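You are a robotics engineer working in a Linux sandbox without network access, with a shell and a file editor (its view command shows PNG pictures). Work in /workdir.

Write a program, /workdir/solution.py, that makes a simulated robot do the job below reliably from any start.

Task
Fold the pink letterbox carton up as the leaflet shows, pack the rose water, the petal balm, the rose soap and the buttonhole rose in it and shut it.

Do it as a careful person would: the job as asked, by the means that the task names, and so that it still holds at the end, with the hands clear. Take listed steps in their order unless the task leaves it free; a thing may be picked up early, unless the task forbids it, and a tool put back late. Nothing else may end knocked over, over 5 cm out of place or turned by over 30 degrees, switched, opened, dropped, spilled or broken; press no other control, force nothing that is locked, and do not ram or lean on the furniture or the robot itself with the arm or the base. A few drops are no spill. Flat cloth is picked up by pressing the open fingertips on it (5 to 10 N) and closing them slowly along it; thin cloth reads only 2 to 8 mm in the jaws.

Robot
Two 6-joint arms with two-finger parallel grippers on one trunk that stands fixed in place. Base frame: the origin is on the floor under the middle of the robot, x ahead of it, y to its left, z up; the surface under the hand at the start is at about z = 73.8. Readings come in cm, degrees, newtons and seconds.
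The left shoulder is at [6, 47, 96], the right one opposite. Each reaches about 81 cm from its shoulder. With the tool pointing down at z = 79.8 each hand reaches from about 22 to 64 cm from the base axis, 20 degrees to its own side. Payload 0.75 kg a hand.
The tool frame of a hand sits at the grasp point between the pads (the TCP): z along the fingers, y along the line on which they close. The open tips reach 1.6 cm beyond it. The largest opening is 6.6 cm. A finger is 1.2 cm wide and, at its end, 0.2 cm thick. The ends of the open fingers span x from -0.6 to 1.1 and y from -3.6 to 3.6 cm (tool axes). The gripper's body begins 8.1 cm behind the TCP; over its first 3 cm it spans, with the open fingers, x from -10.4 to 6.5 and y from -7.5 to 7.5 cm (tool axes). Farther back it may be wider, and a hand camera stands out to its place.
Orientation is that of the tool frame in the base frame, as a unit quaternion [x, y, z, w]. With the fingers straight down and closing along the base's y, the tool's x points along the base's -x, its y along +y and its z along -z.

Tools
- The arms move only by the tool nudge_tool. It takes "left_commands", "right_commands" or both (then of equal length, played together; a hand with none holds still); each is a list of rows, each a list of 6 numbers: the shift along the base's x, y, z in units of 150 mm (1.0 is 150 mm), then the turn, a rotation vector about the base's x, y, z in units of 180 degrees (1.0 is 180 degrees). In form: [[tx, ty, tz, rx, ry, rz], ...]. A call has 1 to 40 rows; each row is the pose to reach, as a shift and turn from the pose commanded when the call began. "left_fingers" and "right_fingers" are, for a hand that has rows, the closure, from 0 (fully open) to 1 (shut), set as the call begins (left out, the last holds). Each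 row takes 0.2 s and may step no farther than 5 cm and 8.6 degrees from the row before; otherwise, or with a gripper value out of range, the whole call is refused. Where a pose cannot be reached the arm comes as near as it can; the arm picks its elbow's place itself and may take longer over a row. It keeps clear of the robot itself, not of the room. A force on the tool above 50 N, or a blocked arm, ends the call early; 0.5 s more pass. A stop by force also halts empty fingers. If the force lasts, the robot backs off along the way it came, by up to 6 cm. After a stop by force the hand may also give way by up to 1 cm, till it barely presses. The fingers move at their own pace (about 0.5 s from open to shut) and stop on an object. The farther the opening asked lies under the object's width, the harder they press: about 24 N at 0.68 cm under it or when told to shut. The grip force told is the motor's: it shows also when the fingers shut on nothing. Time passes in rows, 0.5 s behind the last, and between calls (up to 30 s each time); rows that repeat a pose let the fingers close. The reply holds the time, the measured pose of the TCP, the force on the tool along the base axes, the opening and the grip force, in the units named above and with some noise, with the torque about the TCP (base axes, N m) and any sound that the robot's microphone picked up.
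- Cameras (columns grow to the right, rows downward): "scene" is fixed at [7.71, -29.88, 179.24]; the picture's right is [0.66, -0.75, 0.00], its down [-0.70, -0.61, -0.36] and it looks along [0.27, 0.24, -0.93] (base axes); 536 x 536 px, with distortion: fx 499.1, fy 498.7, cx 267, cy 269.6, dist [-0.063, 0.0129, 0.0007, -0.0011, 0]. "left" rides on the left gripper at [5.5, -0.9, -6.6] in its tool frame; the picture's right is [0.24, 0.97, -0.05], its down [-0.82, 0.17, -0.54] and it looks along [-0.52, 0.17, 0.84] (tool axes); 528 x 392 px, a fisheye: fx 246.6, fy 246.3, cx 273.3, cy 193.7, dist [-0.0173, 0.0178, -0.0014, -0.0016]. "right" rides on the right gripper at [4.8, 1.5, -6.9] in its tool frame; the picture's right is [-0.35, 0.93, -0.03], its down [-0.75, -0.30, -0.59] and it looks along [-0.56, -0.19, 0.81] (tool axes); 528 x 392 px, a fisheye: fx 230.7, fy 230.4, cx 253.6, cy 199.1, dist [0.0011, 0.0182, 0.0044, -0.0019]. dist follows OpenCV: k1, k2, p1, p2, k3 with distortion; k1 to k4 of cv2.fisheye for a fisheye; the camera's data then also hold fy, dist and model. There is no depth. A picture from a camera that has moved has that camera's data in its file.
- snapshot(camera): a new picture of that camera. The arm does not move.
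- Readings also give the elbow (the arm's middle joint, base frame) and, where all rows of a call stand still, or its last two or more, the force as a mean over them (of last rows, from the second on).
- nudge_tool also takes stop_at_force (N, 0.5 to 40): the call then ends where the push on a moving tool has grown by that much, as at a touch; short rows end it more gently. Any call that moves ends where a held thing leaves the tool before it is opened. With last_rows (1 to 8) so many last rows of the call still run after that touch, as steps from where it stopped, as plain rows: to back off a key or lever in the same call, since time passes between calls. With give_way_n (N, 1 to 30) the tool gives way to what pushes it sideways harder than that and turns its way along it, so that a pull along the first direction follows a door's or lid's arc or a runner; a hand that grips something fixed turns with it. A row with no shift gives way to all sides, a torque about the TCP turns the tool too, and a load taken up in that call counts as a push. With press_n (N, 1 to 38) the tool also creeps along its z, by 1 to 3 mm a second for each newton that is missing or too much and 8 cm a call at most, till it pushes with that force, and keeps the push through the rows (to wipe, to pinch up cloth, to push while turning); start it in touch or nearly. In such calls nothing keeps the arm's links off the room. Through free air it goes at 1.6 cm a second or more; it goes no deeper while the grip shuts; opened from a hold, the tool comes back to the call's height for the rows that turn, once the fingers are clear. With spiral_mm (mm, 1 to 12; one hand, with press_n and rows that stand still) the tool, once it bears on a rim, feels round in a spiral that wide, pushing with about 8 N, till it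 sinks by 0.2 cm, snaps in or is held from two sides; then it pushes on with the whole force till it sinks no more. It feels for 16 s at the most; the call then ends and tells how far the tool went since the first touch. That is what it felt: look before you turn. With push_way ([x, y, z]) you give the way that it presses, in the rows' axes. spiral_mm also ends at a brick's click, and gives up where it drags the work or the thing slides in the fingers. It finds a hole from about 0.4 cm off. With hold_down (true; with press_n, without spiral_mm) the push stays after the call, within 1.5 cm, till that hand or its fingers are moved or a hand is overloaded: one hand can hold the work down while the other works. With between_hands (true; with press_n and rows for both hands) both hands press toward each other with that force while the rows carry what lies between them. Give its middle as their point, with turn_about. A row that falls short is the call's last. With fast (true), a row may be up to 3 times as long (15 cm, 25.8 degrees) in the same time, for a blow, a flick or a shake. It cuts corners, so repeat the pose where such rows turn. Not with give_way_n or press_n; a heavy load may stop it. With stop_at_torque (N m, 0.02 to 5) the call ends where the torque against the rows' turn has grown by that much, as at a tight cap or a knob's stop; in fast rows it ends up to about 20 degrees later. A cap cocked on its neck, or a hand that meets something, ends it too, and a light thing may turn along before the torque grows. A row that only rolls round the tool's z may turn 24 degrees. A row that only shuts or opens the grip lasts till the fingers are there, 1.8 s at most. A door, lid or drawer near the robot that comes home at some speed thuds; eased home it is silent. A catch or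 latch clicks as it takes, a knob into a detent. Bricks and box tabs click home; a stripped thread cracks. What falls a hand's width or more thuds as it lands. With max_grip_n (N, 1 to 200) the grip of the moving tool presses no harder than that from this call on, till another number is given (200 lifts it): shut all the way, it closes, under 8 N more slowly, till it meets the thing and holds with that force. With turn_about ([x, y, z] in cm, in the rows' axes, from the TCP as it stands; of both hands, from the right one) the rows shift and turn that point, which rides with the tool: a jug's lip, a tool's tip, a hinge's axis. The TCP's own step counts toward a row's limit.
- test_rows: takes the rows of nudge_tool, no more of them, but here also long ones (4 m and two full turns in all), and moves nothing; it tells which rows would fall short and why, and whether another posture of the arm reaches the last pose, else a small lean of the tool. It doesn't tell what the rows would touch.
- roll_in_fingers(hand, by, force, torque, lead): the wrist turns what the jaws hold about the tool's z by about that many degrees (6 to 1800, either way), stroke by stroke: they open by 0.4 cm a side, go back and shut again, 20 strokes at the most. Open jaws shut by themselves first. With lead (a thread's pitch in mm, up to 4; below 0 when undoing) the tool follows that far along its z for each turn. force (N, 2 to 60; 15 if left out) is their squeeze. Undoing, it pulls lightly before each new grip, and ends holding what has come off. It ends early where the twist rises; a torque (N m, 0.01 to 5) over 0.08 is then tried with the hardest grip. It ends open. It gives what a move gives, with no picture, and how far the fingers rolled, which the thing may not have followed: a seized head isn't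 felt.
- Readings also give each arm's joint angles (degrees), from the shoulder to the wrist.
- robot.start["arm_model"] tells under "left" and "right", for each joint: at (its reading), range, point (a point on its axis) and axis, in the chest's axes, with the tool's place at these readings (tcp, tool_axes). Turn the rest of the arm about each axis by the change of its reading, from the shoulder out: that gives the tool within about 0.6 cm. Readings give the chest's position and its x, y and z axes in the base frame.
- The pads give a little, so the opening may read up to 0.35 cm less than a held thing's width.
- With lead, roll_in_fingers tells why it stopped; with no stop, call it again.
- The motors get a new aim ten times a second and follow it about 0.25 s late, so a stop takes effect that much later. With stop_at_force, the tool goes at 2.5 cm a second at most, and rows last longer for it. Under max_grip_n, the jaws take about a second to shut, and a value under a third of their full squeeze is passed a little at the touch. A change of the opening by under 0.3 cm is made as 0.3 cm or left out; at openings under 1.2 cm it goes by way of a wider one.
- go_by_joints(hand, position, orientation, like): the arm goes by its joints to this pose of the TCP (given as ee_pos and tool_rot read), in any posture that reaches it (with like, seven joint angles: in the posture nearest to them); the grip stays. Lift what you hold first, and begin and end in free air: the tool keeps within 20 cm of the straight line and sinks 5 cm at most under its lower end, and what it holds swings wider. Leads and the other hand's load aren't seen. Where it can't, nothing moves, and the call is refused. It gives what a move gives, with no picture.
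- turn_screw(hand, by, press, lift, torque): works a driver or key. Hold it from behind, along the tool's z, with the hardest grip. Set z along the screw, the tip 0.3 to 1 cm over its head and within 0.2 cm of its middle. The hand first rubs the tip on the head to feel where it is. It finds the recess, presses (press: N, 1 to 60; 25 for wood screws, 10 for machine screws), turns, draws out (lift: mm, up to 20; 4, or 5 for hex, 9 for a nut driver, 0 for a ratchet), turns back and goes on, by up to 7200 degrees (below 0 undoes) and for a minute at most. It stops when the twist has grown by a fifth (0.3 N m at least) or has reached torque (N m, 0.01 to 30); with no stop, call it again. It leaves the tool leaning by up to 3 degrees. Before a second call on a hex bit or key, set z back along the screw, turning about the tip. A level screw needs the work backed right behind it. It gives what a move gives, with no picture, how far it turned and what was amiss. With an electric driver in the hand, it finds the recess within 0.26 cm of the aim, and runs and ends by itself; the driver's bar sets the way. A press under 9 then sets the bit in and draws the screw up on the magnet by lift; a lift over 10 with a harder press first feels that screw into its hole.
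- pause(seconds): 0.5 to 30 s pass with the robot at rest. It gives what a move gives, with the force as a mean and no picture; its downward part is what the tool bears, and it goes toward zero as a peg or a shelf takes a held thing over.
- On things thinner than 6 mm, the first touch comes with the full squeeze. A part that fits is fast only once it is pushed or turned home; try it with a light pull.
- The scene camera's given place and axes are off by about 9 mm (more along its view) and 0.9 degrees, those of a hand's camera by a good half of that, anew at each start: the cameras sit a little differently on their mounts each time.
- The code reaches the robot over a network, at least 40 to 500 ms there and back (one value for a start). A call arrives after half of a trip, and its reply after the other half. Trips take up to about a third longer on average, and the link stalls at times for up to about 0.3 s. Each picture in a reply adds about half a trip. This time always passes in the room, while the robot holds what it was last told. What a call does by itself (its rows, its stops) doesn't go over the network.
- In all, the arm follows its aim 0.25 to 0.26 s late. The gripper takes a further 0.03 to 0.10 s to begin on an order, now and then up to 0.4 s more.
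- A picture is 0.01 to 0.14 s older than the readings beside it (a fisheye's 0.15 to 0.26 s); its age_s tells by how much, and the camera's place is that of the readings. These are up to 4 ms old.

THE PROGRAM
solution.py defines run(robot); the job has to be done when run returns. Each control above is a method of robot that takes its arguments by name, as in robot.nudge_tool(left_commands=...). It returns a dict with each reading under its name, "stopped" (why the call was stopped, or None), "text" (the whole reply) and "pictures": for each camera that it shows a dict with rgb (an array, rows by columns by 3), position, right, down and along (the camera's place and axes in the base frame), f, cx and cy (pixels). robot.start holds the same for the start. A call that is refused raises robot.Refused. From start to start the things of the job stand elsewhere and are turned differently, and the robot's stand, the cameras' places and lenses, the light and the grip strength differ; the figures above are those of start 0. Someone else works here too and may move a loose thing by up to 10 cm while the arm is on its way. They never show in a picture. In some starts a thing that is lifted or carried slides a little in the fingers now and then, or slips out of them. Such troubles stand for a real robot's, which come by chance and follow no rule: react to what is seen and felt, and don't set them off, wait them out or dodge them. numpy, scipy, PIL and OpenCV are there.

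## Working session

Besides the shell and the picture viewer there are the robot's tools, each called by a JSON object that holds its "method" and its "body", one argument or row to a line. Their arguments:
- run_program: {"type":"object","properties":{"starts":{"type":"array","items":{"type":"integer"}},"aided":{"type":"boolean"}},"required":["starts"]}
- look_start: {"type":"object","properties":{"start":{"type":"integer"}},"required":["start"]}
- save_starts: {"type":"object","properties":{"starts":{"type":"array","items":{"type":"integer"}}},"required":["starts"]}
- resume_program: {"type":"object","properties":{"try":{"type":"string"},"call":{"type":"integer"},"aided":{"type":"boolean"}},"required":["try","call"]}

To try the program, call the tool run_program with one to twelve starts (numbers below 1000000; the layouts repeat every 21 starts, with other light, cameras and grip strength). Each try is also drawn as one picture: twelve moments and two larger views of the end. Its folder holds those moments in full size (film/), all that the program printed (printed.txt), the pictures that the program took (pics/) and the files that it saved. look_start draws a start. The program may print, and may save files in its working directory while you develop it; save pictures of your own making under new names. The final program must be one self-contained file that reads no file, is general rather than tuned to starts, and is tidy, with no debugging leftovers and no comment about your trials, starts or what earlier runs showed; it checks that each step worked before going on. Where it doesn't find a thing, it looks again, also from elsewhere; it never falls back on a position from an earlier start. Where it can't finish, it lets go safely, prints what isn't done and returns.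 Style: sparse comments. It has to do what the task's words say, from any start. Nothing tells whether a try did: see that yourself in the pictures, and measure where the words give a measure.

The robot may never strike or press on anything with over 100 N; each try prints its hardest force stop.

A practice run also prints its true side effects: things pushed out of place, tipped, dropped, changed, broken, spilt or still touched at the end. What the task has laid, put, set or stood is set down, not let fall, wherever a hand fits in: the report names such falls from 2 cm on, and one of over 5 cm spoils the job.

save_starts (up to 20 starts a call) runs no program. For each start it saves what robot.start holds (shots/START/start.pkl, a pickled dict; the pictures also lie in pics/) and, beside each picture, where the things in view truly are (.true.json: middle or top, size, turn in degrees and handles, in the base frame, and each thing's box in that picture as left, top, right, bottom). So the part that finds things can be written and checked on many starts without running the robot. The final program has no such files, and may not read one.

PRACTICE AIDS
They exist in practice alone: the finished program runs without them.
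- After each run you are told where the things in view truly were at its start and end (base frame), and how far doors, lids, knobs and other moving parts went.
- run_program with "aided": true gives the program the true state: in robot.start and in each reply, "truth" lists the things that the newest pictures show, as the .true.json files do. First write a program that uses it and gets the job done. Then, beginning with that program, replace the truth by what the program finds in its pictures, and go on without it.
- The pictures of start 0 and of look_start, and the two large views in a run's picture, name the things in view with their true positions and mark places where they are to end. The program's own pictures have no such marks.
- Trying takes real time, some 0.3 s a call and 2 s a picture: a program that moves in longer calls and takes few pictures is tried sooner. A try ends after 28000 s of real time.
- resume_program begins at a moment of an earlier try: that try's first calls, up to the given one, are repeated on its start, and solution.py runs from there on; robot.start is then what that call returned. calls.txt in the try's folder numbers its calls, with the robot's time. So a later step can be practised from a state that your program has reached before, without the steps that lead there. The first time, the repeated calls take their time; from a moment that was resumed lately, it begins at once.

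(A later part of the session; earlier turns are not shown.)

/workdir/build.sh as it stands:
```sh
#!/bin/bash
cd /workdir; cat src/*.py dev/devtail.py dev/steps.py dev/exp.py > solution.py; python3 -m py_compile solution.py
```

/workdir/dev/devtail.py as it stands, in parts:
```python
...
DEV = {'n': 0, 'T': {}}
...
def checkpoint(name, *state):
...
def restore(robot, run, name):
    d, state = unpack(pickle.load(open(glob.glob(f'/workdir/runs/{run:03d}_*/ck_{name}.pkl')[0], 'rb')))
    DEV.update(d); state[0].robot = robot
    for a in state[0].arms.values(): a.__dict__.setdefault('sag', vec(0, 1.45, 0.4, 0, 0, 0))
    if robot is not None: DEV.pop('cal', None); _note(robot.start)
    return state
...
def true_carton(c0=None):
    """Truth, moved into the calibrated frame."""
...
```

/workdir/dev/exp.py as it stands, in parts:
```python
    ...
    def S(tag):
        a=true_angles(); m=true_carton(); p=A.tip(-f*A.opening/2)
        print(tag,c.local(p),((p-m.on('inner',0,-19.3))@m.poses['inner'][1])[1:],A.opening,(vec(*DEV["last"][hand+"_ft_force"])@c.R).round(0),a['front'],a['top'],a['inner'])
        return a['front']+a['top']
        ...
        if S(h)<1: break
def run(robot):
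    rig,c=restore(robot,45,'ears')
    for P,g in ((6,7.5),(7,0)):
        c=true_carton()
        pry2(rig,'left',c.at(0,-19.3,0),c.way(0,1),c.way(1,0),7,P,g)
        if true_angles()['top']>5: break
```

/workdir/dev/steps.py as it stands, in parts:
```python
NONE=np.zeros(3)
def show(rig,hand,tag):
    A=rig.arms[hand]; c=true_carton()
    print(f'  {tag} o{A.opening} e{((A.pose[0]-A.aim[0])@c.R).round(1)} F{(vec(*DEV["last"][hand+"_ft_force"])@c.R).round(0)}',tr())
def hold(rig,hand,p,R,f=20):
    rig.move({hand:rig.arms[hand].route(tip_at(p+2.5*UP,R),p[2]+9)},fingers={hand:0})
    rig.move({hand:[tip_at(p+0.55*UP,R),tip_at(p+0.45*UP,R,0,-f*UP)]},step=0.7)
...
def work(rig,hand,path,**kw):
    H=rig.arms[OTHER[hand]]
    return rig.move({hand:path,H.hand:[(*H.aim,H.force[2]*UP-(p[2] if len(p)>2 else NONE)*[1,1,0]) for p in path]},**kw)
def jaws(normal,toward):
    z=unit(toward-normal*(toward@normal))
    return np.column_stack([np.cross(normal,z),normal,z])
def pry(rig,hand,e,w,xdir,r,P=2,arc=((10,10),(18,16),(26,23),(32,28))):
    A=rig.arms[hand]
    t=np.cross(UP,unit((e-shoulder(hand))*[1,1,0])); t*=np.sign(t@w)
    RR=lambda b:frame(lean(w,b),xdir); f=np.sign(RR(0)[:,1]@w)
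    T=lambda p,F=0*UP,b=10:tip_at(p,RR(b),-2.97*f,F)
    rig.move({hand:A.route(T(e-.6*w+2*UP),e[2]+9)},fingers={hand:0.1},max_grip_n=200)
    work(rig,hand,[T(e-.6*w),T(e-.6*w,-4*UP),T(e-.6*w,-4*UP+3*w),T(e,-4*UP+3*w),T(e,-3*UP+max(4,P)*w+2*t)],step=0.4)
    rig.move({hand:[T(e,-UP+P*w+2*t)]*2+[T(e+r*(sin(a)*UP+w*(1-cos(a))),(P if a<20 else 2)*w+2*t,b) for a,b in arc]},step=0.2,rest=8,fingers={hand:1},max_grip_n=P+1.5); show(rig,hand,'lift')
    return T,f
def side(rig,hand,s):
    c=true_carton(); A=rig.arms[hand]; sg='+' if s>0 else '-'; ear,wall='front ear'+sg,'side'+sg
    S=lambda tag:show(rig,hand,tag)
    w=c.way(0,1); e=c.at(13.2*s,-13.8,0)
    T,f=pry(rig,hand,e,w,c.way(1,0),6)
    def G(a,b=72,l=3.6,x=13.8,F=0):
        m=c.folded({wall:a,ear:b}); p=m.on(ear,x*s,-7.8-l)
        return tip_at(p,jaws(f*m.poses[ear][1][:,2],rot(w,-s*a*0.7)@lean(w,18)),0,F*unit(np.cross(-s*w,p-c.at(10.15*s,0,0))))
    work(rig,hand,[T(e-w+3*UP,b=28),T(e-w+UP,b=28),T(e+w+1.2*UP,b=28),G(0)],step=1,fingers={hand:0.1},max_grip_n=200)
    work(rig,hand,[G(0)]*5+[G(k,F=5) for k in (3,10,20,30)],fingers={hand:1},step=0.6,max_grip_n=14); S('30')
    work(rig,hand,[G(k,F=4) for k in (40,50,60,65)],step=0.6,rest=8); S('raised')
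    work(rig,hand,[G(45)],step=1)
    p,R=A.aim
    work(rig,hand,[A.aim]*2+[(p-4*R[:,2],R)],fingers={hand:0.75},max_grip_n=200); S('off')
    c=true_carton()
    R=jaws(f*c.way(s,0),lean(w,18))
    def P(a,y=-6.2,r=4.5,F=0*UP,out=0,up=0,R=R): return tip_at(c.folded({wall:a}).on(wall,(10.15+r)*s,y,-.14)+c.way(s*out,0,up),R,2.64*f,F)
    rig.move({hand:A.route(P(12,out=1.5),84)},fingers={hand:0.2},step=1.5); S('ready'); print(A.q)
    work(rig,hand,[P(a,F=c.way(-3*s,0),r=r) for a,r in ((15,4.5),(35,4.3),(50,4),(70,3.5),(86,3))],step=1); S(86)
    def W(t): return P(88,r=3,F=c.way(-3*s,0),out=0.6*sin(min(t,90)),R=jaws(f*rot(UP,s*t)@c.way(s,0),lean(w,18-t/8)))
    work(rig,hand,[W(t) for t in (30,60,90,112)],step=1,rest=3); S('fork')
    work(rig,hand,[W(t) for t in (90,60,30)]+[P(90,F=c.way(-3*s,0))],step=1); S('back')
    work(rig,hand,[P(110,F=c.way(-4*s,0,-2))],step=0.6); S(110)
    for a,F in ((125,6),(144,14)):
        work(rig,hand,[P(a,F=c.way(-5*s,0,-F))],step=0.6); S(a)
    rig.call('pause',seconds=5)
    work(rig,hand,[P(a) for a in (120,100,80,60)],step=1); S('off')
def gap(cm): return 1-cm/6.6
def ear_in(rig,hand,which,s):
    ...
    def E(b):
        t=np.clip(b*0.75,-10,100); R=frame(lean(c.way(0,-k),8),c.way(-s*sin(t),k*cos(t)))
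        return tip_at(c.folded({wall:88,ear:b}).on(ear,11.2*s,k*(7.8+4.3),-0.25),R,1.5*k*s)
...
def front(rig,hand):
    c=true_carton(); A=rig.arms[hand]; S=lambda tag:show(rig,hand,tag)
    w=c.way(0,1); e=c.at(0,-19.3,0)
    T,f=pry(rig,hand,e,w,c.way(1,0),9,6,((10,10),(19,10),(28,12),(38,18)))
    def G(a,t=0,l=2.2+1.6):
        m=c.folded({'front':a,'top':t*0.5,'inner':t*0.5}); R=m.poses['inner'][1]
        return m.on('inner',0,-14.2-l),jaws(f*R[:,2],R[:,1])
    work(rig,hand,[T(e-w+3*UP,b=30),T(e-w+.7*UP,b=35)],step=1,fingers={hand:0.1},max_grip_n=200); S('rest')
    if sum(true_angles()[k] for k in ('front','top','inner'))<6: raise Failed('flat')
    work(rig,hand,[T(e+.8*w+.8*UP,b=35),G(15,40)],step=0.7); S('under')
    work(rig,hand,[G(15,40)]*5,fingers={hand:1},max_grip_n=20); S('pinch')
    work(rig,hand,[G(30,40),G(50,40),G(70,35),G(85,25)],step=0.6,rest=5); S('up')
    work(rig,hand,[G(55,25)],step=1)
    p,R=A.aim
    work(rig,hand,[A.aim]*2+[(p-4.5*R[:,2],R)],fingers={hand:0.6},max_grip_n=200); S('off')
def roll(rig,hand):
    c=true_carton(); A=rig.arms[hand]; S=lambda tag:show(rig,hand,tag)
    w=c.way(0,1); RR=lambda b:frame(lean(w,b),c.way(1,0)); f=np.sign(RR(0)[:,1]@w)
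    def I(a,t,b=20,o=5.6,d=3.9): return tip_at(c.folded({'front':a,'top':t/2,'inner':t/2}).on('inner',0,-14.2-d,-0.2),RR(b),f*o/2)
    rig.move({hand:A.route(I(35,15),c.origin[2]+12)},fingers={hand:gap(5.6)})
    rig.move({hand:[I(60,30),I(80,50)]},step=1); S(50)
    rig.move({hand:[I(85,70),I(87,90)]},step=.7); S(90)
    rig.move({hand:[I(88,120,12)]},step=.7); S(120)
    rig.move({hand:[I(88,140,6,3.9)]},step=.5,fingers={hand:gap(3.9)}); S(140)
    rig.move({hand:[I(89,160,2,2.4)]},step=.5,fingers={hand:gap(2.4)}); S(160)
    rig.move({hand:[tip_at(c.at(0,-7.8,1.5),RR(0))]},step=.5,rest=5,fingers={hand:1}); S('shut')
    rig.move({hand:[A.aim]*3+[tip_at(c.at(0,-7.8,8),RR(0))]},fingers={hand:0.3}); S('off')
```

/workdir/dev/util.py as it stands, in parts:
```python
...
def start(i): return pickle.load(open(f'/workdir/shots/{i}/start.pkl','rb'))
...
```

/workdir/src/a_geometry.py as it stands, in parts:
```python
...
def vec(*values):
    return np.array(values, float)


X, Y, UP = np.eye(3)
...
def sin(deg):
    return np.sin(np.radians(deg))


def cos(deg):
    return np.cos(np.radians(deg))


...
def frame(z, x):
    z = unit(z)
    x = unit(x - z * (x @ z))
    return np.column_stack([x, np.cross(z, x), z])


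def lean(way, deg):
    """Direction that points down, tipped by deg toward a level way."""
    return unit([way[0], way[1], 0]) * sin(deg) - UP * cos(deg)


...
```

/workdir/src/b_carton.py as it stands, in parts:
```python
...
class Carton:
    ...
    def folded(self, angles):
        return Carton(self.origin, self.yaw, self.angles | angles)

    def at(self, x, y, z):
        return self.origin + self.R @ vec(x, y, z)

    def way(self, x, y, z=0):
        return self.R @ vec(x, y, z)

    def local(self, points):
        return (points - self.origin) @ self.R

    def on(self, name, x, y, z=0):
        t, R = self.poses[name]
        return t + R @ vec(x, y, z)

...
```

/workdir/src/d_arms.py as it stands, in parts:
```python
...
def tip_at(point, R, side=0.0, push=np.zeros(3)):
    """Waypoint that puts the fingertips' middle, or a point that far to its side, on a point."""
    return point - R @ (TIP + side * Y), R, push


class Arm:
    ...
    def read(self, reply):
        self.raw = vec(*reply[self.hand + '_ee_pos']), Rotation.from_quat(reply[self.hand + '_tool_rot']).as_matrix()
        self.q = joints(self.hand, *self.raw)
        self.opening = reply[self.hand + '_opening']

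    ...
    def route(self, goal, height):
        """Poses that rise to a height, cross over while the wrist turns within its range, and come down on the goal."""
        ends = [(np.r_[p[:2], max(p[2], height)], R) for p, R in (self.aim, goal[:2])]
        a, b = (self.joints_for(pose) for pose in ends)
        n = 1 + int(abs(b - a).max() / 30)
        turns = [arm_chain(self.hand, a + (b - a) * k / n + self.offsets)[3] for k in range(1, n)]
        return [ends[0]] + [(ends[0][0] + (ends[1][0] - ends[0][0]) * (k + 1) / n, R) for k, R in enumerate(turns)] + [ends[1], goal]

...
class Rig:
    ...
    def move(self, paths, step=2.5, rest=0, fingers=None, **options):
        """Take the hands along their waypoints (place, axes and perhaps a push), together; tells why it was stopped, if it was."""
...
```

{"method": "resume_program", "body": {
  "try": "045_start14",
  "call": 98,
  "aided": true
}}

```text
start 14: the program ran to its end; ended at 260 s after 11 calls; force stops 0; side effects: giftbox is still touched; picture: runs/050_start14/film.png
truly, at the start (base frame, cm): pink letterbox carton middle [42.5, 0.4, 74.3], turned -178.0 degrees; rose water middle [43.6, 39.8, 75.5], turned 146.0 degrees; pink letterbox carton inside top [42.5, 0.3, 74.5], turned -178.0 degrees; petal balm middle [62.7, 25.8, 75.4], turned -16.0 degrees; rose soap middle [39.6, -45.1, 75.3], turned 66.0 degrees; buttonhole rose middle [39.2, -37.1, 76.2], turned 78.0 degrees; pink letterbox carton right front ear middle [29.3, 10.7, 74.3], turned to -0.0 degrees (shut 90.0, open 0.0); pink letterbox carton front wall middle [42.1, 11.2, 74.3], turned to -0.0 degrees (shut 90.0, open 0.0); pink letterbox carton wall top middle [42.0, 14.2, 74.3], turned to -0.0 degrees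 (shut 90.0, open 0.0); pink letterbox carton right side middle [29.7, 0.0, 74.3], turned to 0.0 degrees (shut 90.0, open 0.0); pink letterbox carton inner wall middle [41.9, 17.2, 74.3], turned to -0.0 degrees (shut 90.0, open 0.0); pink letterbox carton right back ear middle [30.1, -10.8, 74.3], turned to 0.0 degrees (shut 90.0, open 0.0); pink letterbox carton right lid wing middle [31.5, -21.4, 74.3], turned to 0.0 degrees (shut 90.0, open 0.0); pink letterbox carton back wall middle [42.9, -10.4, 74.3], turned to -0.0 degrees (shut 90.0, open 0.0); pink letterbox carton lid middle [43.2, -20.7, 74.3], turned to 0.0 degrees (shut 90.0, open 0.0); pink letterbox carton left front ear middle [54.9, 11.6, 74.3], turned to -0.0 degrees (shut 90.0, open 0.0)
truly, at the end (base frame, cm): pink letterbox carton middle [42.5, 0.8, 74.3], turned -178.0 degrees; rose water middle [43.6, 39.8, 75.5], turned 146.0 degrees; pink letterbox carton inside top [42.6, 0.6, 74.5], turned -178.0 degrees; petal balm middle [62.7, 25.8, 75.4], turned -16.0 degrees; rose soap middle [39.6, -45.1, 75.3], turned 66.0 degrees; buttonhole rose middle [39.2, -37.1, 76.2], turned 78.0 degrees; pink letterbox carton back wall middle [43.0, -10.0, 74.3], turned to 0.0 degrees (shut 90.0, open 0.0); pink letterbox carton wall top middle [42.0, 14.6, 74.4], turned to 8.6 degrees (shut 90.0, open 0.0); pink letterbox carton inner wall middle [41.9, 17.5, 75.0], turned to 2.1 degrees (shut 90.0, open 0.0); pink letterbox carton front wall middle [42.1, 11.6, 74.4], turned to 0.2 degrees (shut 90.0, open 0.0); pink letterbox carton right front ear middle [34.7, 8.8, 77.3], turned to 80.6 degrees (shut 90.0, open 0.0); pink letterbox carton left front ear middle [50.0, 9.3, 77.5], turned to 82.2 degrees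 (shut 90.0, open 0.0); pink letterbox carton left back ear middle [54.2, -9.4, 76.8], turned to -11.1 degrees (shut 90.0, open 0.0); pink letterbox carton right back ear middle [31.5, -10.2, 76.9], turned to -22.4 degrees (shut 90.0, open 0.0); pink letterbox carton right side middle [32.1, 0.4, 77.0], turned to 84.2 degrees (shut 90.0, open 0.0); pink letterbox carton left side middle [53.2, 1.2, 77.0], turned to 79.1 degrees (shut 90.0, open 0.0)
truly, parts that move: pink letterbox carton right front ear turns from 90 (shut) to 0 (open) degrees: -0 at the start, -0 to 80.6 on the way, 80.6 at the end; pink letterbox carton front wall turns from 90 (shut) to 0 (open) degrees: -0 at the start, -0 to 8.1 on the way, 0.2 at the end; pink letterbox carton wall top turns from 90 (shut) to 0 (open) degrees: -0 at the start, -0 to 26.6 on the way, 8.6 at the end; pink letterbox carton right side turns from 90 (shut) to 0 (open) degrees: 0 at the start, 0 to 84.2 on the way, 84.2 at the end; pink letterbox carton inner wall turns from 90 (shut) to 0 (open) degrees: -0 at the start, -0 to 17.5 on the way, 2.1 at the end; pink letterbox carton right back ear turns from 90 (shut) to 0 (open) degrees: 0 at the start, -22.4 to 0 on the way, -22.4 at the end; pink letterbox carton right lid wing turns from 90 (shut) to 0 (open) degrees: 0 at the start, 0 to 0 on the way, 0 at the end; pink letterbox carton back wall turns from 90 (shut) to 0 (open) degrees: -0 at the start, -0 to -0 on the way, 0 at the end
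touch [  0.18 -19.21  -0.15] [ 0.09 -0.29] 6.0 [  6. -12.   3.] -0.0 -0.0 0.0
grip [  0.16 -19.21  -0.12] [ 0.09 -0.26] 5.69 [  7. -14.   3.] 0.0 -0.0 0.0
1 [  0.07 -19.13   0.88] [ 0.12 -0.24] 5.69 [-3. -7. -5.] 3.0 2.3 2.0
1.5 [ -0.01 -19.04   1.46] [ 0.12 -0.23] 5.54 [ -1. -10.  -4.] 4.4 4.0 3.6
2 [ -0.02 -18.92   2.01] [ 0.15 -0.24] 5.5 [ -0. -10.  -5.] 5.3 6.2 5.7
2.5 [ -0.05 -18.76   2.56] [ 0.15 -0.22] 5.35 [  1. -12.  -4.] 6.1 8.4 7.8
3 [ -0.06 -18.51   3.15] [ 0.17 -0.21] 5.35 [  1. -11.  -3.] 6.7 11.2 10.6
3.5 [ -0.07 -18.23   3.71] [ 0.2  -0.19] 5.33 [  0. -10.  -3.] 8.1 13.2 12.4
4 [ -0.09 -17.38   4.55] [ 0.19 -0.16] 4.63 [  2. -10.  -2.] 4.8 26.6 17.5
5 [  0.42 -14.33   5.77] [3.88 5.37] 1.8 [-1.  1. -6.] 0.2 8.6 2.1
```

```bash
cd /workdir && python3 - <<'E'
s=open('dev/steps.py').read()
s=s.replace("def pry(rig,hand,e,w,xdir,r,P=2,arc=((10,10),(18,16),(26,23),(32,28))):","def pry(rig,hand,e,w,xdir,P=2,arc=((1.04,.09,10),(1.85,.29,16),(2.63,.61,23),(3.18,.91,28))):")
s=s.replace("T(e+r*(sin(a)*UP+w*(1-cos(a))),(P if a<20 else 2)*w+2*t,b) for a,b in arc]","T(e+h*UP+w*d,P*w+2*t,b) for h,d,b in arc]")
s=s.replace("c.way(1,0),9,6,((10,10),(19,10),(28,12),(38,18)))","c.way(1,0),6,((1,.05,10),(2,.3,10),(2.9,.7,10),(3.5,1.2,10),(3.9,2,14)))")
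s=s.replace("c.way(1,0),6)\n","c.way(1,0))\n")
s=s.replace("G(15,40)","G(5,50)")
open('dev/steps.py','w').write(s)
open('dev/exp.py','w').write('''def run(robot):
    rig,c=restore(robot,45,'ears')
    front(rig,'left')
    checkpoint('curl',rig,c)
    roll(rig,'left')
    checkpoint('rolled',rig,c)
''')
E
./build.sh; grep -n "pry(" dev/steps.py | cut -c1-150
```

```text
15:def pry(rig,hand,e,w,xdir,P=2,arc=((1.04,.09,10),(1.85,.29,16),(2.63,.61,23),(3.18,.91,28))):
28:    T,f=pry(rig,hand,e,w,c.way(1,0))
67:    T,f=pry(rig,hand,e,w,c.way(1,0),6,((1,.05,10),(2,.3,10),(2.9,.7,10),(3.5,1.2,10),(3.9,2,14)))
```

{"method": "resume_program", "body": {
  "try": "045_start14",
  "call": 98,
  "aided": true
}}

```text
start 14: the program ran to its end; ended at 285 s after 17 calls; force stops 0; side effects: giftbox is still touched; picture: runs/051_start14/film.png
truly, at the start (base frame, cm): pink letterbox carton middle [42.5, 0.4, 74.3], turned -178.0 degrees; rose water middle [43.6, 39.8, 75.5], turned 146.0 degrees; pink letterbox carton inside top [42.5, 0.3, 74.5], turned -178.0 degrees; petal balm middle [62.7, 25.8, 75.4], turned -16.0 degrees; rose soap middle [39.6, -45.1, 75.3], turned 66.0 degrees; buttonhole rose middle [39.2, -37.1, 76.2], turned 78.0 degrees; pink letterbox carton right front ear middle [29.3, 10.7, 74.3], turned to -0.0 degrees (shut 90.0, open 0.0); pink letterbox carton front wall middle [42.1, 11.2, 74.3], turned to -0.0 degrees (shut 90.0, open 0.0); pink letterbox carton wall top middle [42.0, 14.2, 74.3], turned to -0.0 degrees (shut 90.0, open 0.0); pink letterbox carton right side middle [29.7, 0.0, 74.3], turned to 0.0 degrees (shut 90.0, open 0.0); pink letterbox carton inner wall middle [41.9, 17.2, 74.3], turned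 to -0.0 degrees (shut 90.0, open 0.0); pink letterbox carton right back ear middle [30.1, -10.8, 74.3], turned to 0.0 degrees (shut 90.0, open 0.0); pink letterbox carton right lid wing middle [31.5, -21.4, 74.3], turned to 0.0 degrees (shut 90.0, open 0.0); pink letterbox carton back wall middle [42.9, -10.4, 74.3], turned to -0.0 degrees (shut 90.0, open 0.0); pink letterbox carton lid middle [43.2, -20.7, 74.3], turned to 0.0 degrees (shut 90.0, open 0.0); pink letterbox carton left front ear middle [54.9, 11.6, 74.3], turned to -0.0 degrees (shut 90.0, open 0.0)
truly, at the end (base frame, cm): pink letterbox carton middle [42.5, 0.7, 74.3], turned -178.0 degrees; rose water middle [43.6, 39.8, 75.5], turned 146.0 degrees; pink letterbox carton inside top [42.6, 0.5, 74.5], turned -178.0 degrees; petal balm middle [62.7, 25.8, 75.4], turned -16.0 degrees; rose soap middle [39.6, -45.1, 75.3], turned 66.0 degrees; buttonhole rose middle [39.2, -37.1, 76.2], turned 78.0 degrees; pink letterbox carton inner wall middle [42.1, 10.2, 80.9], turned to 30.7 degrees (shut 90.0, open 0.0); pink letterbox carton back wall middle [43.0, -10.2, 74.3], turned to 0.0 degrees (shut 90.0, open 0.0); pink letterbox carton wall top middle [42.1, 12.1, 78.7], turned to 54.3 degrees (shut 90.0, open 0.0); pink letterbox carton front wall middle [42.1, 10.5, 76.4], turned to 49.7 degrees (shut 90.0, open 0.0); pink letterbox carton left front ear middle [49.7, 9.1, 77.2], turned to 83.1 degrees (shut 90.0, open 0.0); pink letterbox carton right front ear middle [34.9, 8.4, 77.1], turned to 85.3 degrees (shut 90.0, open 0.0); pink letterbox carton left back ear middle [53.9, -9.6, 76.9], turned to -11.1 degrees (shut 90.0, open 0.0); pink letterbox carton right back ear middle [31.6,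 -10.3, 76.9], turned to -22.4 degrees (shut 90.0, open 0.0); pink letterbox carton right side middle [32.3, 0.2, 77.0], turned to 87.7 degrees (shut 90.0, open 0.0); pink letterbox carton left side middle [52.9, 1.1, 77.0], turned to 85.2 degrees (shut 90.0, open 0.0)
truly, parts that move: pink letterbox carton right front ear turns from 90 (shut) to 0 (open) degrees: -0 at the start, -0 to 97.7 on the way, 85.3 at the end; pink letterbox carton front wall turns from 90 (shut) to 0 (open) degrees: -0 at the start, -0 to 91 on the way, 49.7 at the end; pink letterbox carton wall top turns from 90 (shut) to 0 (open) degrees: -0 at the start, -0 to 98.4 on the way, 54.3 at the end; pink letterbox carton right side turns from 90 (shut) to 0 (open) degrees: 0 at the start, 0 to 90.3 on the way, 87.7 at the end; pink letterbox carton inner wall turns from 90 (shut) to 0 (open) degrees: -0 at the start, -0 to 61.8 on the way, 30.7 at the end; pink letterbox carton right back ear turns from 90 (shut) to 0 (open) degrees: 0 at the start, -22.4 to 0 on the way, -22.4 at the end; pink letterbox carton right lid wing turns from 90 (shut) to 0 (open) degrees: 0 at the start, 0 to 0 on the way, 0 at the end; pink letterbox carton back wall turns from 90 (shut) to 0 (open) degrees: -0 at the start, -0 to 0.1 on the way, 0 at the end
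  lift o3.0 e[-0.1  0.5  1.2] F[ 1. -6.  6.] [101] c42.6,0.7 y-178 inner=19 top=55
  rest o5.95 e[-0.1  0.   0.1] F[-1.  1.  2.] [102] c42.6,0.8 y-178 inner=4 top=23
  under o5.95 e[-0.2  0.1  0.2] F[-1. -0. -5.] [103] c42.6,0.8 y-178 
  pinch o0.19 e[-0.3  0.2  0.3] F[ 2.  1. -1.] [104] c42.6,0.8 y-178 front=8 inner=10 top=36
  up o0.22 e[-0.3 -0.4 -0.2] F[ 10. -17.  -0.] [105] c42.5,0.7 y-177 front=78 inner=6 fe-=87 fe+=87 side+=83 top=27
  off o2.59 e[-0.1  0.1  0.1] F[-1. -0. -5.] [107] c42.5,0.7 y-177 front=38 fe-=82 fe+=81 top=24
CHECKPOINT curl call 107
  50 o5.57 e[-0.2 -0.3  0. ] F[ 7. -8.  1.] [109] c42.5,0.7 y-177 front=80 inner=9 fe-=87 fe+=88 top=36
  90 o5.62 e[-0.2  0.2  0.5] F[ 5. -6.  5.] [110] c42.5,0.7 y-177 front=91 inner=18 fe-=98 side-=82 fe+=98 top=54
  120 o5.64 e[-0.2  0.4  0.7] F[ 6. -6.  6.] [111] c42.5,0.7 y-177 front=89 inner=20 fe-=95 side-=88 fe+=95 side+=88 top=80
  140 o3.96 e[-0.2  0.4  0.7] F[ 7. -7.  7.] [112] c42.5,0.7 y-177 inner=22 fe-=90 side-=90 fe+=90 side+=90 top=97
  160 o2.47 e[-0.4  0.2  0.8] F[ 7. -9.  7.] [113] c42.5,0.7 y-178 inner=49
  shut o1.8 e[-0.4  0.5  1.2] F[ 4. -8. 11.] [114] c42.5,0.6 y-178 inner=62
  off o4.61 e[ 0.   0.1 -0.2] F[ 0. -1. -5.] [115] c42.5,0.7 y-178 front=50 inner=31 fe-=83 side-=85 fe+=85 side+=88 top=54
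CHECKPOINT rolled call 115
```

```bash
cd /workdir && python3 - <<'E'
s=open('dev/steps.py').read()
i=s.index('def roll')
s=s[:i]+'''def roll(rig,hand):
    c=true_carton(); A=rig.arms[hand]; S=lambda tag:show(rig,hand,tag)
    w=c.way(0,1); RR=lambda b:frame(lean(w,b),c.way(1,0)); f=np.sign(RR(0)[:,1]@w)
    def I(a,t,b=20,o=5.6,d=3.9,F=0): return tip_at(c.folded({'front':a,'top':t/2,'inner':t/2}).on('inner',0,-14.2-d,-0.2),RR(b),f*o/2,-F*UP)
    rig.move({hand:A.route(I(35,15),c.origin[2]+12)},fingers={hand:gap(5.6)})
    rig.move({hand:[I(60,30),I(80,50),I(85,70),I(87,90,F=3),I(88,120,12,F=5)]},step=.8); S(120)
    rig.move({hand:[I(88,140,6,4.2,4.3,7)]},step=.5,fingers={hand:gap(4.2)}); S(140)
    rig.move({hand:[I(89,155,2,3,4.5,7)]},step=.5,fingers={hand:gap(3)}); S(155)
    rig.move({hand:[tip_at(c.at(0,-7.8,.9),RR(0))]},step=.5,rest=5,fingers={hand:1}); S('shut')
    print(DEV['last']['left_finger_force'])
    rig.move({hand:[tip_at(c.at(0,-7.8,.9),RR(0),0,-15*UP)]},step=.5,rest=5); S('press')
    rig.move({hand:[A.aim]*3+[tip_at(c.at(0,-7.8,8),RR(0))]},fingers={hand:0.3}); S('off')
'''
open('dev/steps.py','w').write(s)
open('dev/exp.py','w').write('''def run(robot):
    rig,c=restore(robot,51,'curl')
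    roll(rig,'left')
    checkpoint('rolled',rig,c)
''')
E
./build.sh
```

```text
(no output)
```

{"method": "resume_program", "body": {
  "try": "051_start14",
  "call": 107,
  "aided": true
}}

```text
start 14: the program crashed; ended at 285 s after 7 calls; force stops 1, the hardest at 50 N; side effects: giftbox is still touched; picture: runs/052_start14/film.png
truly, at the start (base frame, cm): pink letterbox carton middle [42.5, 0.4, 74.3], turned -178.0 degrees; rose water middle [43.6, 39.8, 75.5], turned 146.0 degrees; pink letterbox carton inside top [42.5, 0.3, 74.5], turned -178.0 degrees; petal balm middle [62.7, 25.8, 75.4], turned -16.0 degrees; rose soap middle [39.6, -45.1, 75.3], turned 66.0 degrees; buttonhole rose middle [39.2, -37.1, 76.2], turned 78.0 degrees; pink letterbox carton right front ear middle [29.3, 10.7, 74.3], turned to -0.0 degrees (shut 90.0, open 0.0); pink letterbox carton front wall middle [42.1, 11.2, 74.3], turned to -0.0 degrees (shut 90.0, open 0.0); pink letterbox carton wall top middle [42.0, 14.2, 74.3], turned to -0.0 degrees (shut 90.0, open 0.0); pink letterbox carton right side middle [29.7, 0.0, 74.3], turned to 0.0 degrees (shut 90.0, open 0.0); pink letterbox carton inner wall middle [41.9, 17.2, 74.3], turned to -0.0 degrees (shut 90.0, open 0.0); pink letterbox carton right back ear middle [30.1, -10.8, 74.3], turned to 0.0 degrees (shut 90.0, open 0.0); pink letterbox carton right lid wing middle [31.5, -21.4, 74.3], turned to 0.0 degrees (shut 90.0, open 0.0); pink letterbox carton back wall middle [42.9, -10.4, 74.3], turned to -0.0 degrees (shut 90.0, open 0.0); pink letterbox carton lid middle [43.2, -20.7, 74.3], turned to 0.0 degrees (shut 90.0, open 0.0); pink letterbox carton left front ear middle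 [54.9, 11.6, 74.3], turned to -0.0 degrees (shut 90.0, open 0.0)
truly, at the end (base frame, cm): pink letterbox carton middle [42.6, 0.6, 74.3], turned -178.0 degrees; rose water middle [43.6, 39.8, 75.5], turned 146.0 degrees; pink letterbox carton inside top [42.6, 0.5, 74.5], turned -178.0 degrees; petal balm middle [62.7, 25.8, 75.4], turned -16.0 degrees; rose soap middle [39.6, -45.1, 75.3], turned 66.0 degrees; buttonhole rose middle [39.2, -37.1, 76.2], turned 78.0 degrees; pink letterbox carton front wall middle [42.3, 8.8, 77.0], turned to 89.5 degrees (shut 90.0, open 0.0); pink letterbox carton inner wall middle [42.3, 8.1, 77.1], turned to 98.5 degrees (shut 90.0, open 0.0); pink letterbox carton wall top middle [42.3, 8.5, 79.7], turned to 80.6 degrees (shut 90.0, open 0.0); pink letterbox carton back wall middle [43.0, -10.2, 74.3], turned to 0.0 degrees (shut 90.0, open 0.0); pink letterbox carton left front ear middle [49.5, 8.8, 77.1], turned to 89.6 degrees (shut 90.0, open 0.0); pink letterbox carton left back ear middle [53.8, -9.6, 77.0], turned to -11.1 degrees (shut 90.0, open 0.0); pink letterbox carton right back ear middle [31.8, -10.3, 77.0], turned to -22.4 degrees (shut 90.0, open 0.0); pink letterbox carton right side middle [32.5, 0.2, 77.0], turned to 90.0 degrees (shut 90.0, open 0.0); pink letterbox carton left side middle [52.8, 1.1, 77.0], turned to 88.8 degrees (shut 90.0, open 0.0); pink letterbox carton lid middle [43.5, -20.5, 74.3], turned to -0.1 degrees (shut 90.0, open 0.0)
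truly, parts that move: pink letterbox carton right front ear turns from 90 (shut) to 0 (open) degrees: -0 at the start, -0 to 89.7 on the way, 89.6 at the end; pink letterbox carton front wall turns from 90 (shut) to 0 (open) degrees: -0 at the start, -0 to 89.9 on the way, 89.5 at the end; pink letterbox carton wall top turns from 90 (shut) to 0 (open) degrees: -0 at the start, -0 to 97.2 on the way, 80.6 at the end; pink letterbox carton right side turns from 90 (shut) to 0 (open) degrees: 0 at the start, 0 to 90.1 on the way, 90 at the end; pink letterbox carton inner wall turns from 90 (shut) to 0 (open) degrees: -0 at the start, -0 to 108.4 on the way, 98.5 at the end; pink letterbox carton right back ear turns from 90 (shut) to 0 (open) degrees: 0 at the start, -22.4 to 0 on the way, -22.4 at the end; pink letterbox carton right lid wing turns from 90 (shut) to 0 (open) degrees: 0 at the start, 0 to 0 on the way, 0 at the end; pink letterbox carton back wall turns from 90 (shut) to 0 (open) degrees: -0 at the start, -0 to 0.1 on the way, 0 at the end
  120 o5.64 e[-0.1 -0.  -0.1] F[ 5. -5.  4.] [109] c42.5,0.7 y-177 front=87 inner=20 fe-=89 side-=89 fe+=89 side+=89 top=93
  140 o4.27 e[ 0.2  0.  -0.4] F[ 6. -6.  5.] [110] c42.4,0.8 y-177 inner=40 top=97
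  155 o3.02 e[ 0.2  0.1 -0.4] F[ 6. -7.  5.] [111] c42.4,0.7 y-177 front=89 inner=56
  shut o0.84 e[0.1 0.  0.1] F[-0.  1.  7.] [112] c42.5,0.7 y-178 inner=108 top=72
18.8
  !! 113 {'heard': 'click, click'}
  press o0.84 e[ 0.1  0.  -0. ] F[-6.  8. 17.] [113] c42.5,0.7 y-178 inner=100 top=81
  !! 114 {'stopped in row 2 (left hand)': 'the force on the tool passed its limit at 50 N (the readings are from after the stop); the commanded pose is now the measured one'}
Traceback (most recent call last):
  File "solution.py", line 730, in run
    roll(rig,'left')
    ~~~~^^^^^^^^^^^^
  File "solution.py", line 727, in roll
    rig.move({hand:[A.aim]*3+[tip_at(c.at(0,-7.8,8),RR(0))]},fingers={hand:0.3}); S('off')
    ~~~~~~~~^^^^^^^^^^^^^^^^^^^^^^^^^^^^^^^^^^^^^^^^^^^^^^^^^^^^^^^^^^^^^^^^^^^^
  File "solution.py", line 433, in move
    return self.send(wanted, **options)
           ~~~~~~~~~^^^^^^^^^^^^^^^^^^^
  File "solution.py", line 452, in send
    reply = self.call('nudge_tool', **options)
  File "solution.py", line 580, in _devcall
    if r['stopped'] and 'limit' in r['stopped'] and not DEV.get('lenient'): raise SystemError('STOP %d %s %s' % (DEV['n'], r['stopped'], tr()))
                                                                            ^^^^^^^^^^^^^^^^^^^^^^^^^^^^^^^^^^^^^^^^^^^^^^^^^^^^^^^^^^^^^^^^^^^
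SystemError: STOP 114 stopped in row 2 (left hand): the force on the tool passed its limit at 50 N (the readings are from after the stop); the commanded pose is now the measured one [114] c42.6,0.6 y-178
```

```bash
cd /workdir
python3 - <<'E'
s=open('dev/steps.py').read()
s=s.replace("    rig.move({hand:[A.aim]*3+[tip_at(c.at(0,-7.8,8),RR(0))]},fingers={hand:0.3}); S('off')\n","")
s=s.replace("    print(DEV['last']['left_finger_force'])\n","")
s=s.replace("step=0.2,rest=8,fingers={hand:1}","step=arc[-1][0]/17,rest=8,fingers={hand:1}")
s+='''def lift_lid(rig,hand):
    c=true_carton(); A=rig.arms[hand]; S=lambda tag:show(rig,hand,tag)
    w=c.way(0,-1); e=c.at(-4,33.2,0)
    T,f=pry(rig,hand,e,w,c.way(1,0),4,[(h,h*h/38,b) for h,b in ((1,10),(2,10),(4,10),(6,10),(8,10),(10,14),(12,22),(14,28))])
    p,R=A.aim
    work(rig,hand,[A.aim[:2]]*3+[(p-4*R[:,2]-6*w,R)],step=1,fingers={hand:0.1},max_grip_n=200); S('rest')
'''
open('dev/steps.py','w').write(s)
open('dev/exp.py','w').write('''def run(robot):
    rig,c=restore(robot,51,'curl')
    roll(rig,'left')
    A=rig.arms['right']
    rig.move({'right':[A.aim[:2]]})
    checkpoint('rolled',rig,c)
    for s in (1,-1):
        ear_in(rig,'right','back',s)
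    checkpoint('bears',rig,c)
    lift_lid(rig,'right')
    checkpoint('lifted',rig,c)
''')
E
./build.sh
```

```text
(no output)
```

{"method": "resume_program", "body": {
  "try": "051_start14",
  "call": 107,
  "aided": true
}}

```text
start 14: the program ran to its end; ended at 336 s after 21 calls; force stops 0; side effects: giftbox front is still touched; giftbox inner is still touched; picture: runs/053_start14/film.png
truly, at the start (base frame, cm): pink letterbox carton middle [42.5, 0.4, 74.3], turned -178.0 degrees; rose water middle [43.6, 39.8, 75.5], turned 146.0 degrees; pink letterbox carton inside top [42.5, 0.3, 74.5], turned -178.0 degrees; petal balm middle [62.7, 25.8, 75.4], turned -16.0 degrees; rose soap middle [39.6, -45.1, 75.3], turned 66.0 degrees; buttonhole rose middle [39.2, -37.1, 76.2], turned 78.0 degrees; pink letterbox carton right front ear middle [29.3, 10.7, 74.3], turned to -0.0 degrees (shut 90.0, open 0.0); pink letterbox carton front wall middle [42.1, 11.2, 74.3], turned to -0.0 degrees (shut 90.0, open 0.0); pink letterbox carton wall top middle [42.0, 14.2, 74.3], turned to -0.0 degrees (shut 90.0, open 0.0); pink letterbox carton right side middle [29.7, 0.0, 74.3], turned to 0.0 degrees (shut 90.0, open 0.0); pink letterbox carton inner wall middle [41.9, 17.2, 74.3], turned to -0.0 degrees (shut 90.0, open 0.0); pink letterbox carton right back ear middle [30.1, -10.8, 74.3], turned to 0.0 degrees (shut 90.0, open 0.0); pink letterbox carton right lid wing middle [31.5, -21.4, 74.3], turned to 0.0 degrees (shut 90.0, open 0.0); pink letterbox carton back wall middle [42.9, -10.4, 74.3], turned to -0.0 degrees (shut 90.0, open 0.0); pink letterbox carton lid middle [43.2, -20.7, 74.3], turned to 0.0 degrees (shut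 90.0, open 0.0); pink letterbox carton left front ear middle [54.9, 11.6, 74.3], turned to -0.0 degrees (shut 90.0, open 0.0)
truly, at the end (base frame, cm): pink letterbox carton middle [42.8, 0.9, 74.3], turned -177.0 degrees; rose water middle [43.6, 39.8, 75.5], turned 146.0 degrees; pink letterbox carton inside top [42.8, 0.7, 74.5], turned -177.0 degrees; petal balm middle [62.7, 25.8, 75.4], turned -16.0 degrees; rose soap middle [39.6, -45.1, 75.3], turned 66.0 degrees; buttonhole rose middle [39.2, -37.1, 76.2], turned 78.0 degrees; pink letterbox carton front wall middle [42.3, 9.0, 77.0], turned to 90.1 degrees (shut 90.0, open 0.0); pink letterbox carton inner wall middle [42.3, 8.4, 77.1], turned to 100.6 degrees (shut 90.0, open 0.0); pink letterbox carton wall top middle [42.3, 8.7, 79.7], turned to 79.9 degrees (shut 90.0, open 0.0); pink letterbox carton left front ear middle [49.6, 9.1, 77.1], turned to 89.7 degrees (shut 90.0, open 0.0); pink letterbox carton right front ear middle [35.1, 8.3, 77.1], turned to 89.7 degrees (shut 90.0, open 0.0); pink letterbox carton left side middle [53.0, 1.5, 77.0], turned to 88.8 degrees (shut 90.0, open 0.0); pink letterbox carton right side middle [32.6, 0.3, 77.0], turned to 88.8 degrees (shut 90.0, open 0.0); pink letterbox carton right back ear middle [36.0, -7.5, 77.1], turned to 86.3 degrees (shut 90.0, open 0.0); pink letterbox carton lid flap middle [44.6, -29.7, 77.8], turned to 1.0 degrees (shut 90.0, open 0.0); pink letterbox carton left back ear middle [51.0, -8.0, 77.1], turned to 58.8 degrees (shut 90.0, open 0.0)
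truly, parts that move: pink letterbox carton right front ear turns from 90 (shut) to 0 (open) degrees: -0 at the start, -0 to 89.8 on the way, 89.7 at the end; pink letterbox carton front wall turns from 90 (shut) to 0 (open) degrees: -0 at the start, -0 to 90.2 on the way, 90.1 at the end; pink letterbox carton wall top turns from 90 (shut) to 0 (open) degrees: -0 at the start, -0 to 97.2 on the way, 79.9 at the end; pink letterbox carton right side turns from 90 (shut) to 0 (open) degrees: 0 at the start, 0 to 90.1 on the way, 88.8 at the end; pink letterbox carton inner wall turns from 90 (shut) to 0 (open) degrees: -0 at the start, -0 to 109.3 on the way, 100.6 at the end; pink letterbox carton right back ear turns from 90 (shut) to 0 (open) degrees: 0 at the start, -22.4 to 150.8 on the way, 86.3 at the end; pink letterbox carton right lid wing turns from 90 (shut) to 0 (open) degrees: 0 at the start, 0 to 0 on the way, 0 at the end; pink letterbox carton back wall turns from 90 (shut) to 0 (open) degrees: -0 at the start, -0.1 to -0 on the way, -0.1 at the end
  120 o5.64 e[-0.1 -0.  -0.1] F[ 5. -5.  4.] [109] c42.5,0.7 y-177 front=87 inner=20 fe-=89 side-=89 fe+=89 side+=89 top=93
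  140 o4.27 e[ 0.2  0.1 -0.3] F[ 6. -6.  5.] [110] c42.5,0.7 y-177 inner=38 top=97
  155 o3.02 e[ 0.2  0.1 -0.5] F[ 6. -6.  5.] [111] c42.5,0.7 y-177 front=89 inner=56
  shut o0.82 e[-0.   0.1  0.1] F[-3.  4.  8.] [112] c42.7,0.6 y-178 inner=109 top=71
  press o0.82 e[-0.   0.1  0.1] F[-9. 10. 19.] [113] c42.7,0.6 y-178 inner=107 top=74
CHECKPOINT rolled call 114
  25 o3.0 e[-0.  0. -0.] F[8. 6. 3.] [116] c42.9,0.8 y-177 inner=103 be+=18 top=77
  90 o3.0 e[-0.1  0.1 -0.1] F[8. 8. 2.] [117] c42.8,0.8 y-177 be+=88
  140 o3.0 e[-0.2  0.2 -0. ] F[5. 9. 2.] [118] c42.8,0.8 y-177 be+=151
  off o3.0 e[-0.1 -0.1  0.1] F[-8. -9. -5.] [119] c42.8,0.8 y-177 be+=86
  25 o3.02 e[-0.1  0.2 -0.3] F[-14.  -8.  -5.] [121] c42.8,0.8 y-177 be-=21
  90 o3.0 e[-0.   0.3 -0.1] F[11. 11.  2.] [122] c42.8,0.8 y-177 be-=87
  140 o3.0 e[ 2.3  2.2 -0.4] F[6. 5. 2.] [123] c42.8,0.8 y-177 be-=103
  off o3.0 e[ 0.   0.1 -0.4] F[-15. -10.  -4.] [124] c42.8,0.8 y-177 be-=67 top=79
CHECKPOINT bears call 124
  !! 127 {'heard': 'click, click'}
  lift o1.25 e[-0.  -0.6  1. ] F[-5.  3.  0.] [127] c42.8,0.9 y-177 inner=101 lid=49 flap=5
  rest o6.0 e[-0.   0.   0.3] F[ 1. -1. -5.] [128] c42.8,0.9 y-177 be-=59 flap=1
CHECKPOINT lifted call 128
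```

```bash
cd /workdir && python3 -c "
import sys; sys.path.insert(0,'/workdir/dev'); from lib import *
for n,name,last,arms,T in log(53):
    if n in (122,123): print({k:v for k,v in last.items() if 'reach' in k or 'joint' in k})
    if n>=126: print(n,{k:(v['now'],v['pivot']) for k,v in T.items() if 'lid' in k or 'back wall' in k})
print(start(14)['arm_model']['right'])
"
```

```text
{'left_joint angles': [45.5, 48.0, 0.0, 71.2, 3.5, 59.5, 48.9], 'right_joint angles': [41.3, 62.3, 0.0, 42.7, 6.2, 72.6, 16.0], "right joints allow a turn about the tool's z of": [160.0, -190.0]}
{'left_joint angles': [45.5, 48.0, 0.0, 71.2, 3.5, 59.5, 48.9], 'right_joint angles': [42.5, 65.7, 0.0, 36.6, 6.1, 74.9, 49.9], "right joints allow a turn about the tool's z of": [120.0, -220.0]}
126 {'lid': (0.1, [43.5, -12.6, 74.3]), 'lid flap': (-0.0, [44.4, -27.9, 74.3]), 'left lid wing': (0.0, [53.6, -19.7, 74.3])}
127 {'lid': (48.9, [43.6, -12.5, 74.6]), 'lid flap': (4.8, [44.1, -22.0, 86.6]), 'left lid wing': (0.0, [53.5, -16.7, 80.6])}
128 {'lid flap': (1.0, [44.4, -27.5, 77.3])}
{'at': [50.26, 7.76, 0.0, 79.87, 0.03, 93.11, 50.12], 'range': [[-175.0, 175.0], [-104.0, 70.0], [0.0, 0.0], [2.0, 178.0], [-175.0, 175.0], [-105.0, 126.0], [-175.0, 175.0]], 'point': [[6.0, -47.0, -4.8], [6.0, -47.0, 0.0], [6.0, -47.0, 0.0], [12.36, -39.35, 28.92], [25.14, -23.98, 29.75], [31.53, -16.3, 30.16], [31.44, -16.4, 19.69]], 'axis': [[0.0, 0.0, 1.0], [-0.7689, 0.6394, 0.0], [0.0, 0.0, 0.0], [-0.7689, 0.6394, 0.0], [0.6388, 0.7682, 0.0413], [-0.7689, 0.6394, 0.0005], [-0.0087, -0.0096, -0.9999]], 'slides': [False, False, False, False, False, False, False], 'tcp': [31.36, -16.49, 10.19], 'tool_axes': [[-1.0, -0.0016, 0.008], [-0.0016, 1.0, -0.0096], [-0.0079, -0.0096, -0.9999]]}
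```

```bash
cd /workdir && python3 - <<'E'
s=open('dev/steps.py').read()
s=s.replace("R=frame(lean(c.way(0,-k),8),","R=frame(lean(c.way(0,-k),8+max(b,0)/11),")
s=s.replace("RR(0),0,-15*UP)]},step=.5,rest=5); S('press')","RR(0),0,-20*UP)]},step=.5,rest=5,max_grip_n=10); S('press')")
i=s.index('def lift_lid')
s=s[:i]+'''def lidstate():
    T=DEV['T']; c=true_carton(); loc=lambda k:c.local(vec(*T[k]['pivot'])+DEV['ref'][0]*[1,1,0])[1:] if T[k]['n']==DEV['n'] else None
    print('    hinge',loc('lid'),'end',loc('lid flap'))
def lift_lid(rig,hand):
    c=true_carton(); A=rig.arms[hand]; S=lambda tag:(show(rig,hand,tag),lidstate())
    x=-4; w=c.way(0,-1); e=c.at(x,33.2,0)
    T,f=pry(rig,hand,e,w,c.way(1,0),3,[(h,h*h/38,b) for h,b in ((1,10),(2,10),(4,10),(6,10),(8,10),(10,14),(12,22),(14,28))])
    p,R=A.aim
    work(rig,hand,[A.aim[:2]]*3+[(p-4*R[:,2]-6*w,R),T(e-w+UP,b=35)],step=1,fingers={hand:0.1},max_grip_n=200); S('rest')
    def G(a,l,t=0,F=NONE):
        m=c.folded({'back':a,'lid':l-a,'flap':t}); R=m.poses['flap'][1]
        return m.on('flap',x,28.7+1+1.6),jaws(f*R[:,2],-R[:,1]),F
    work(rig,hand,[T(e+1.5*w+UP,b=40),G(0,20,25),G(0,35,10),G(0,50)],step=1); S('under')
    work(rig,hand,[G(0,50)]*5+[G(0,70),G(0,88)],step=1,fingers={hand:1}); S('pinch')
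    work(rig,hand,[G(a,88,0,6*cos(a)*UP) for a in (10,30,50)],step=.6); S('50')
    work(rig,hand,[G(70,100,-5,4*UP),G(86,105,-8,4*UP)],step=.6,rest=10); S('86')
    work(rig,hand,[G(60,85),G(52,60),G(45,30)],step=1.5); S('down')
    p,R=A.aim
    work(rig,hand,[A.aim[:2]]*2+[(p-5*R[:,2],R)],step=1,fingers={hand:0}); S('off')
'''
open('dev/steps.py','w').write(s)
open('dev/exp.py','w').write('''def run(robot):
    rig,c=restore(robot,53,'bears')
    ear_in(rig,'right','back',-1)
    A=rig.arms['left']; c=true_carton(); B=rig.arms['right']
    rig.move({'right':[(B.aim[0]+9*UP,B.aim[1]),(c.at(0,22,12),B.aim[1])]})
    rig.move({'left':[(*A.aim,-20*UP)]},rest=5,max_grip_n=10); show(rig,'left','press')
    rig.move({'left':[A.aim]})
    rig.move({'left':[A.aim]},fingers={'left':0},max_grip_n=200)
    hold(rig,'left',c.at(0,-1,0),frame(lean(X,14),c.way(1,0)),30)
    checkpoint('held',rig,c)
    lift_lid(rig,'right')
    checkpoint('lifted',rig,c)
''')
E
./build.sh
```

```text
(no output)
```

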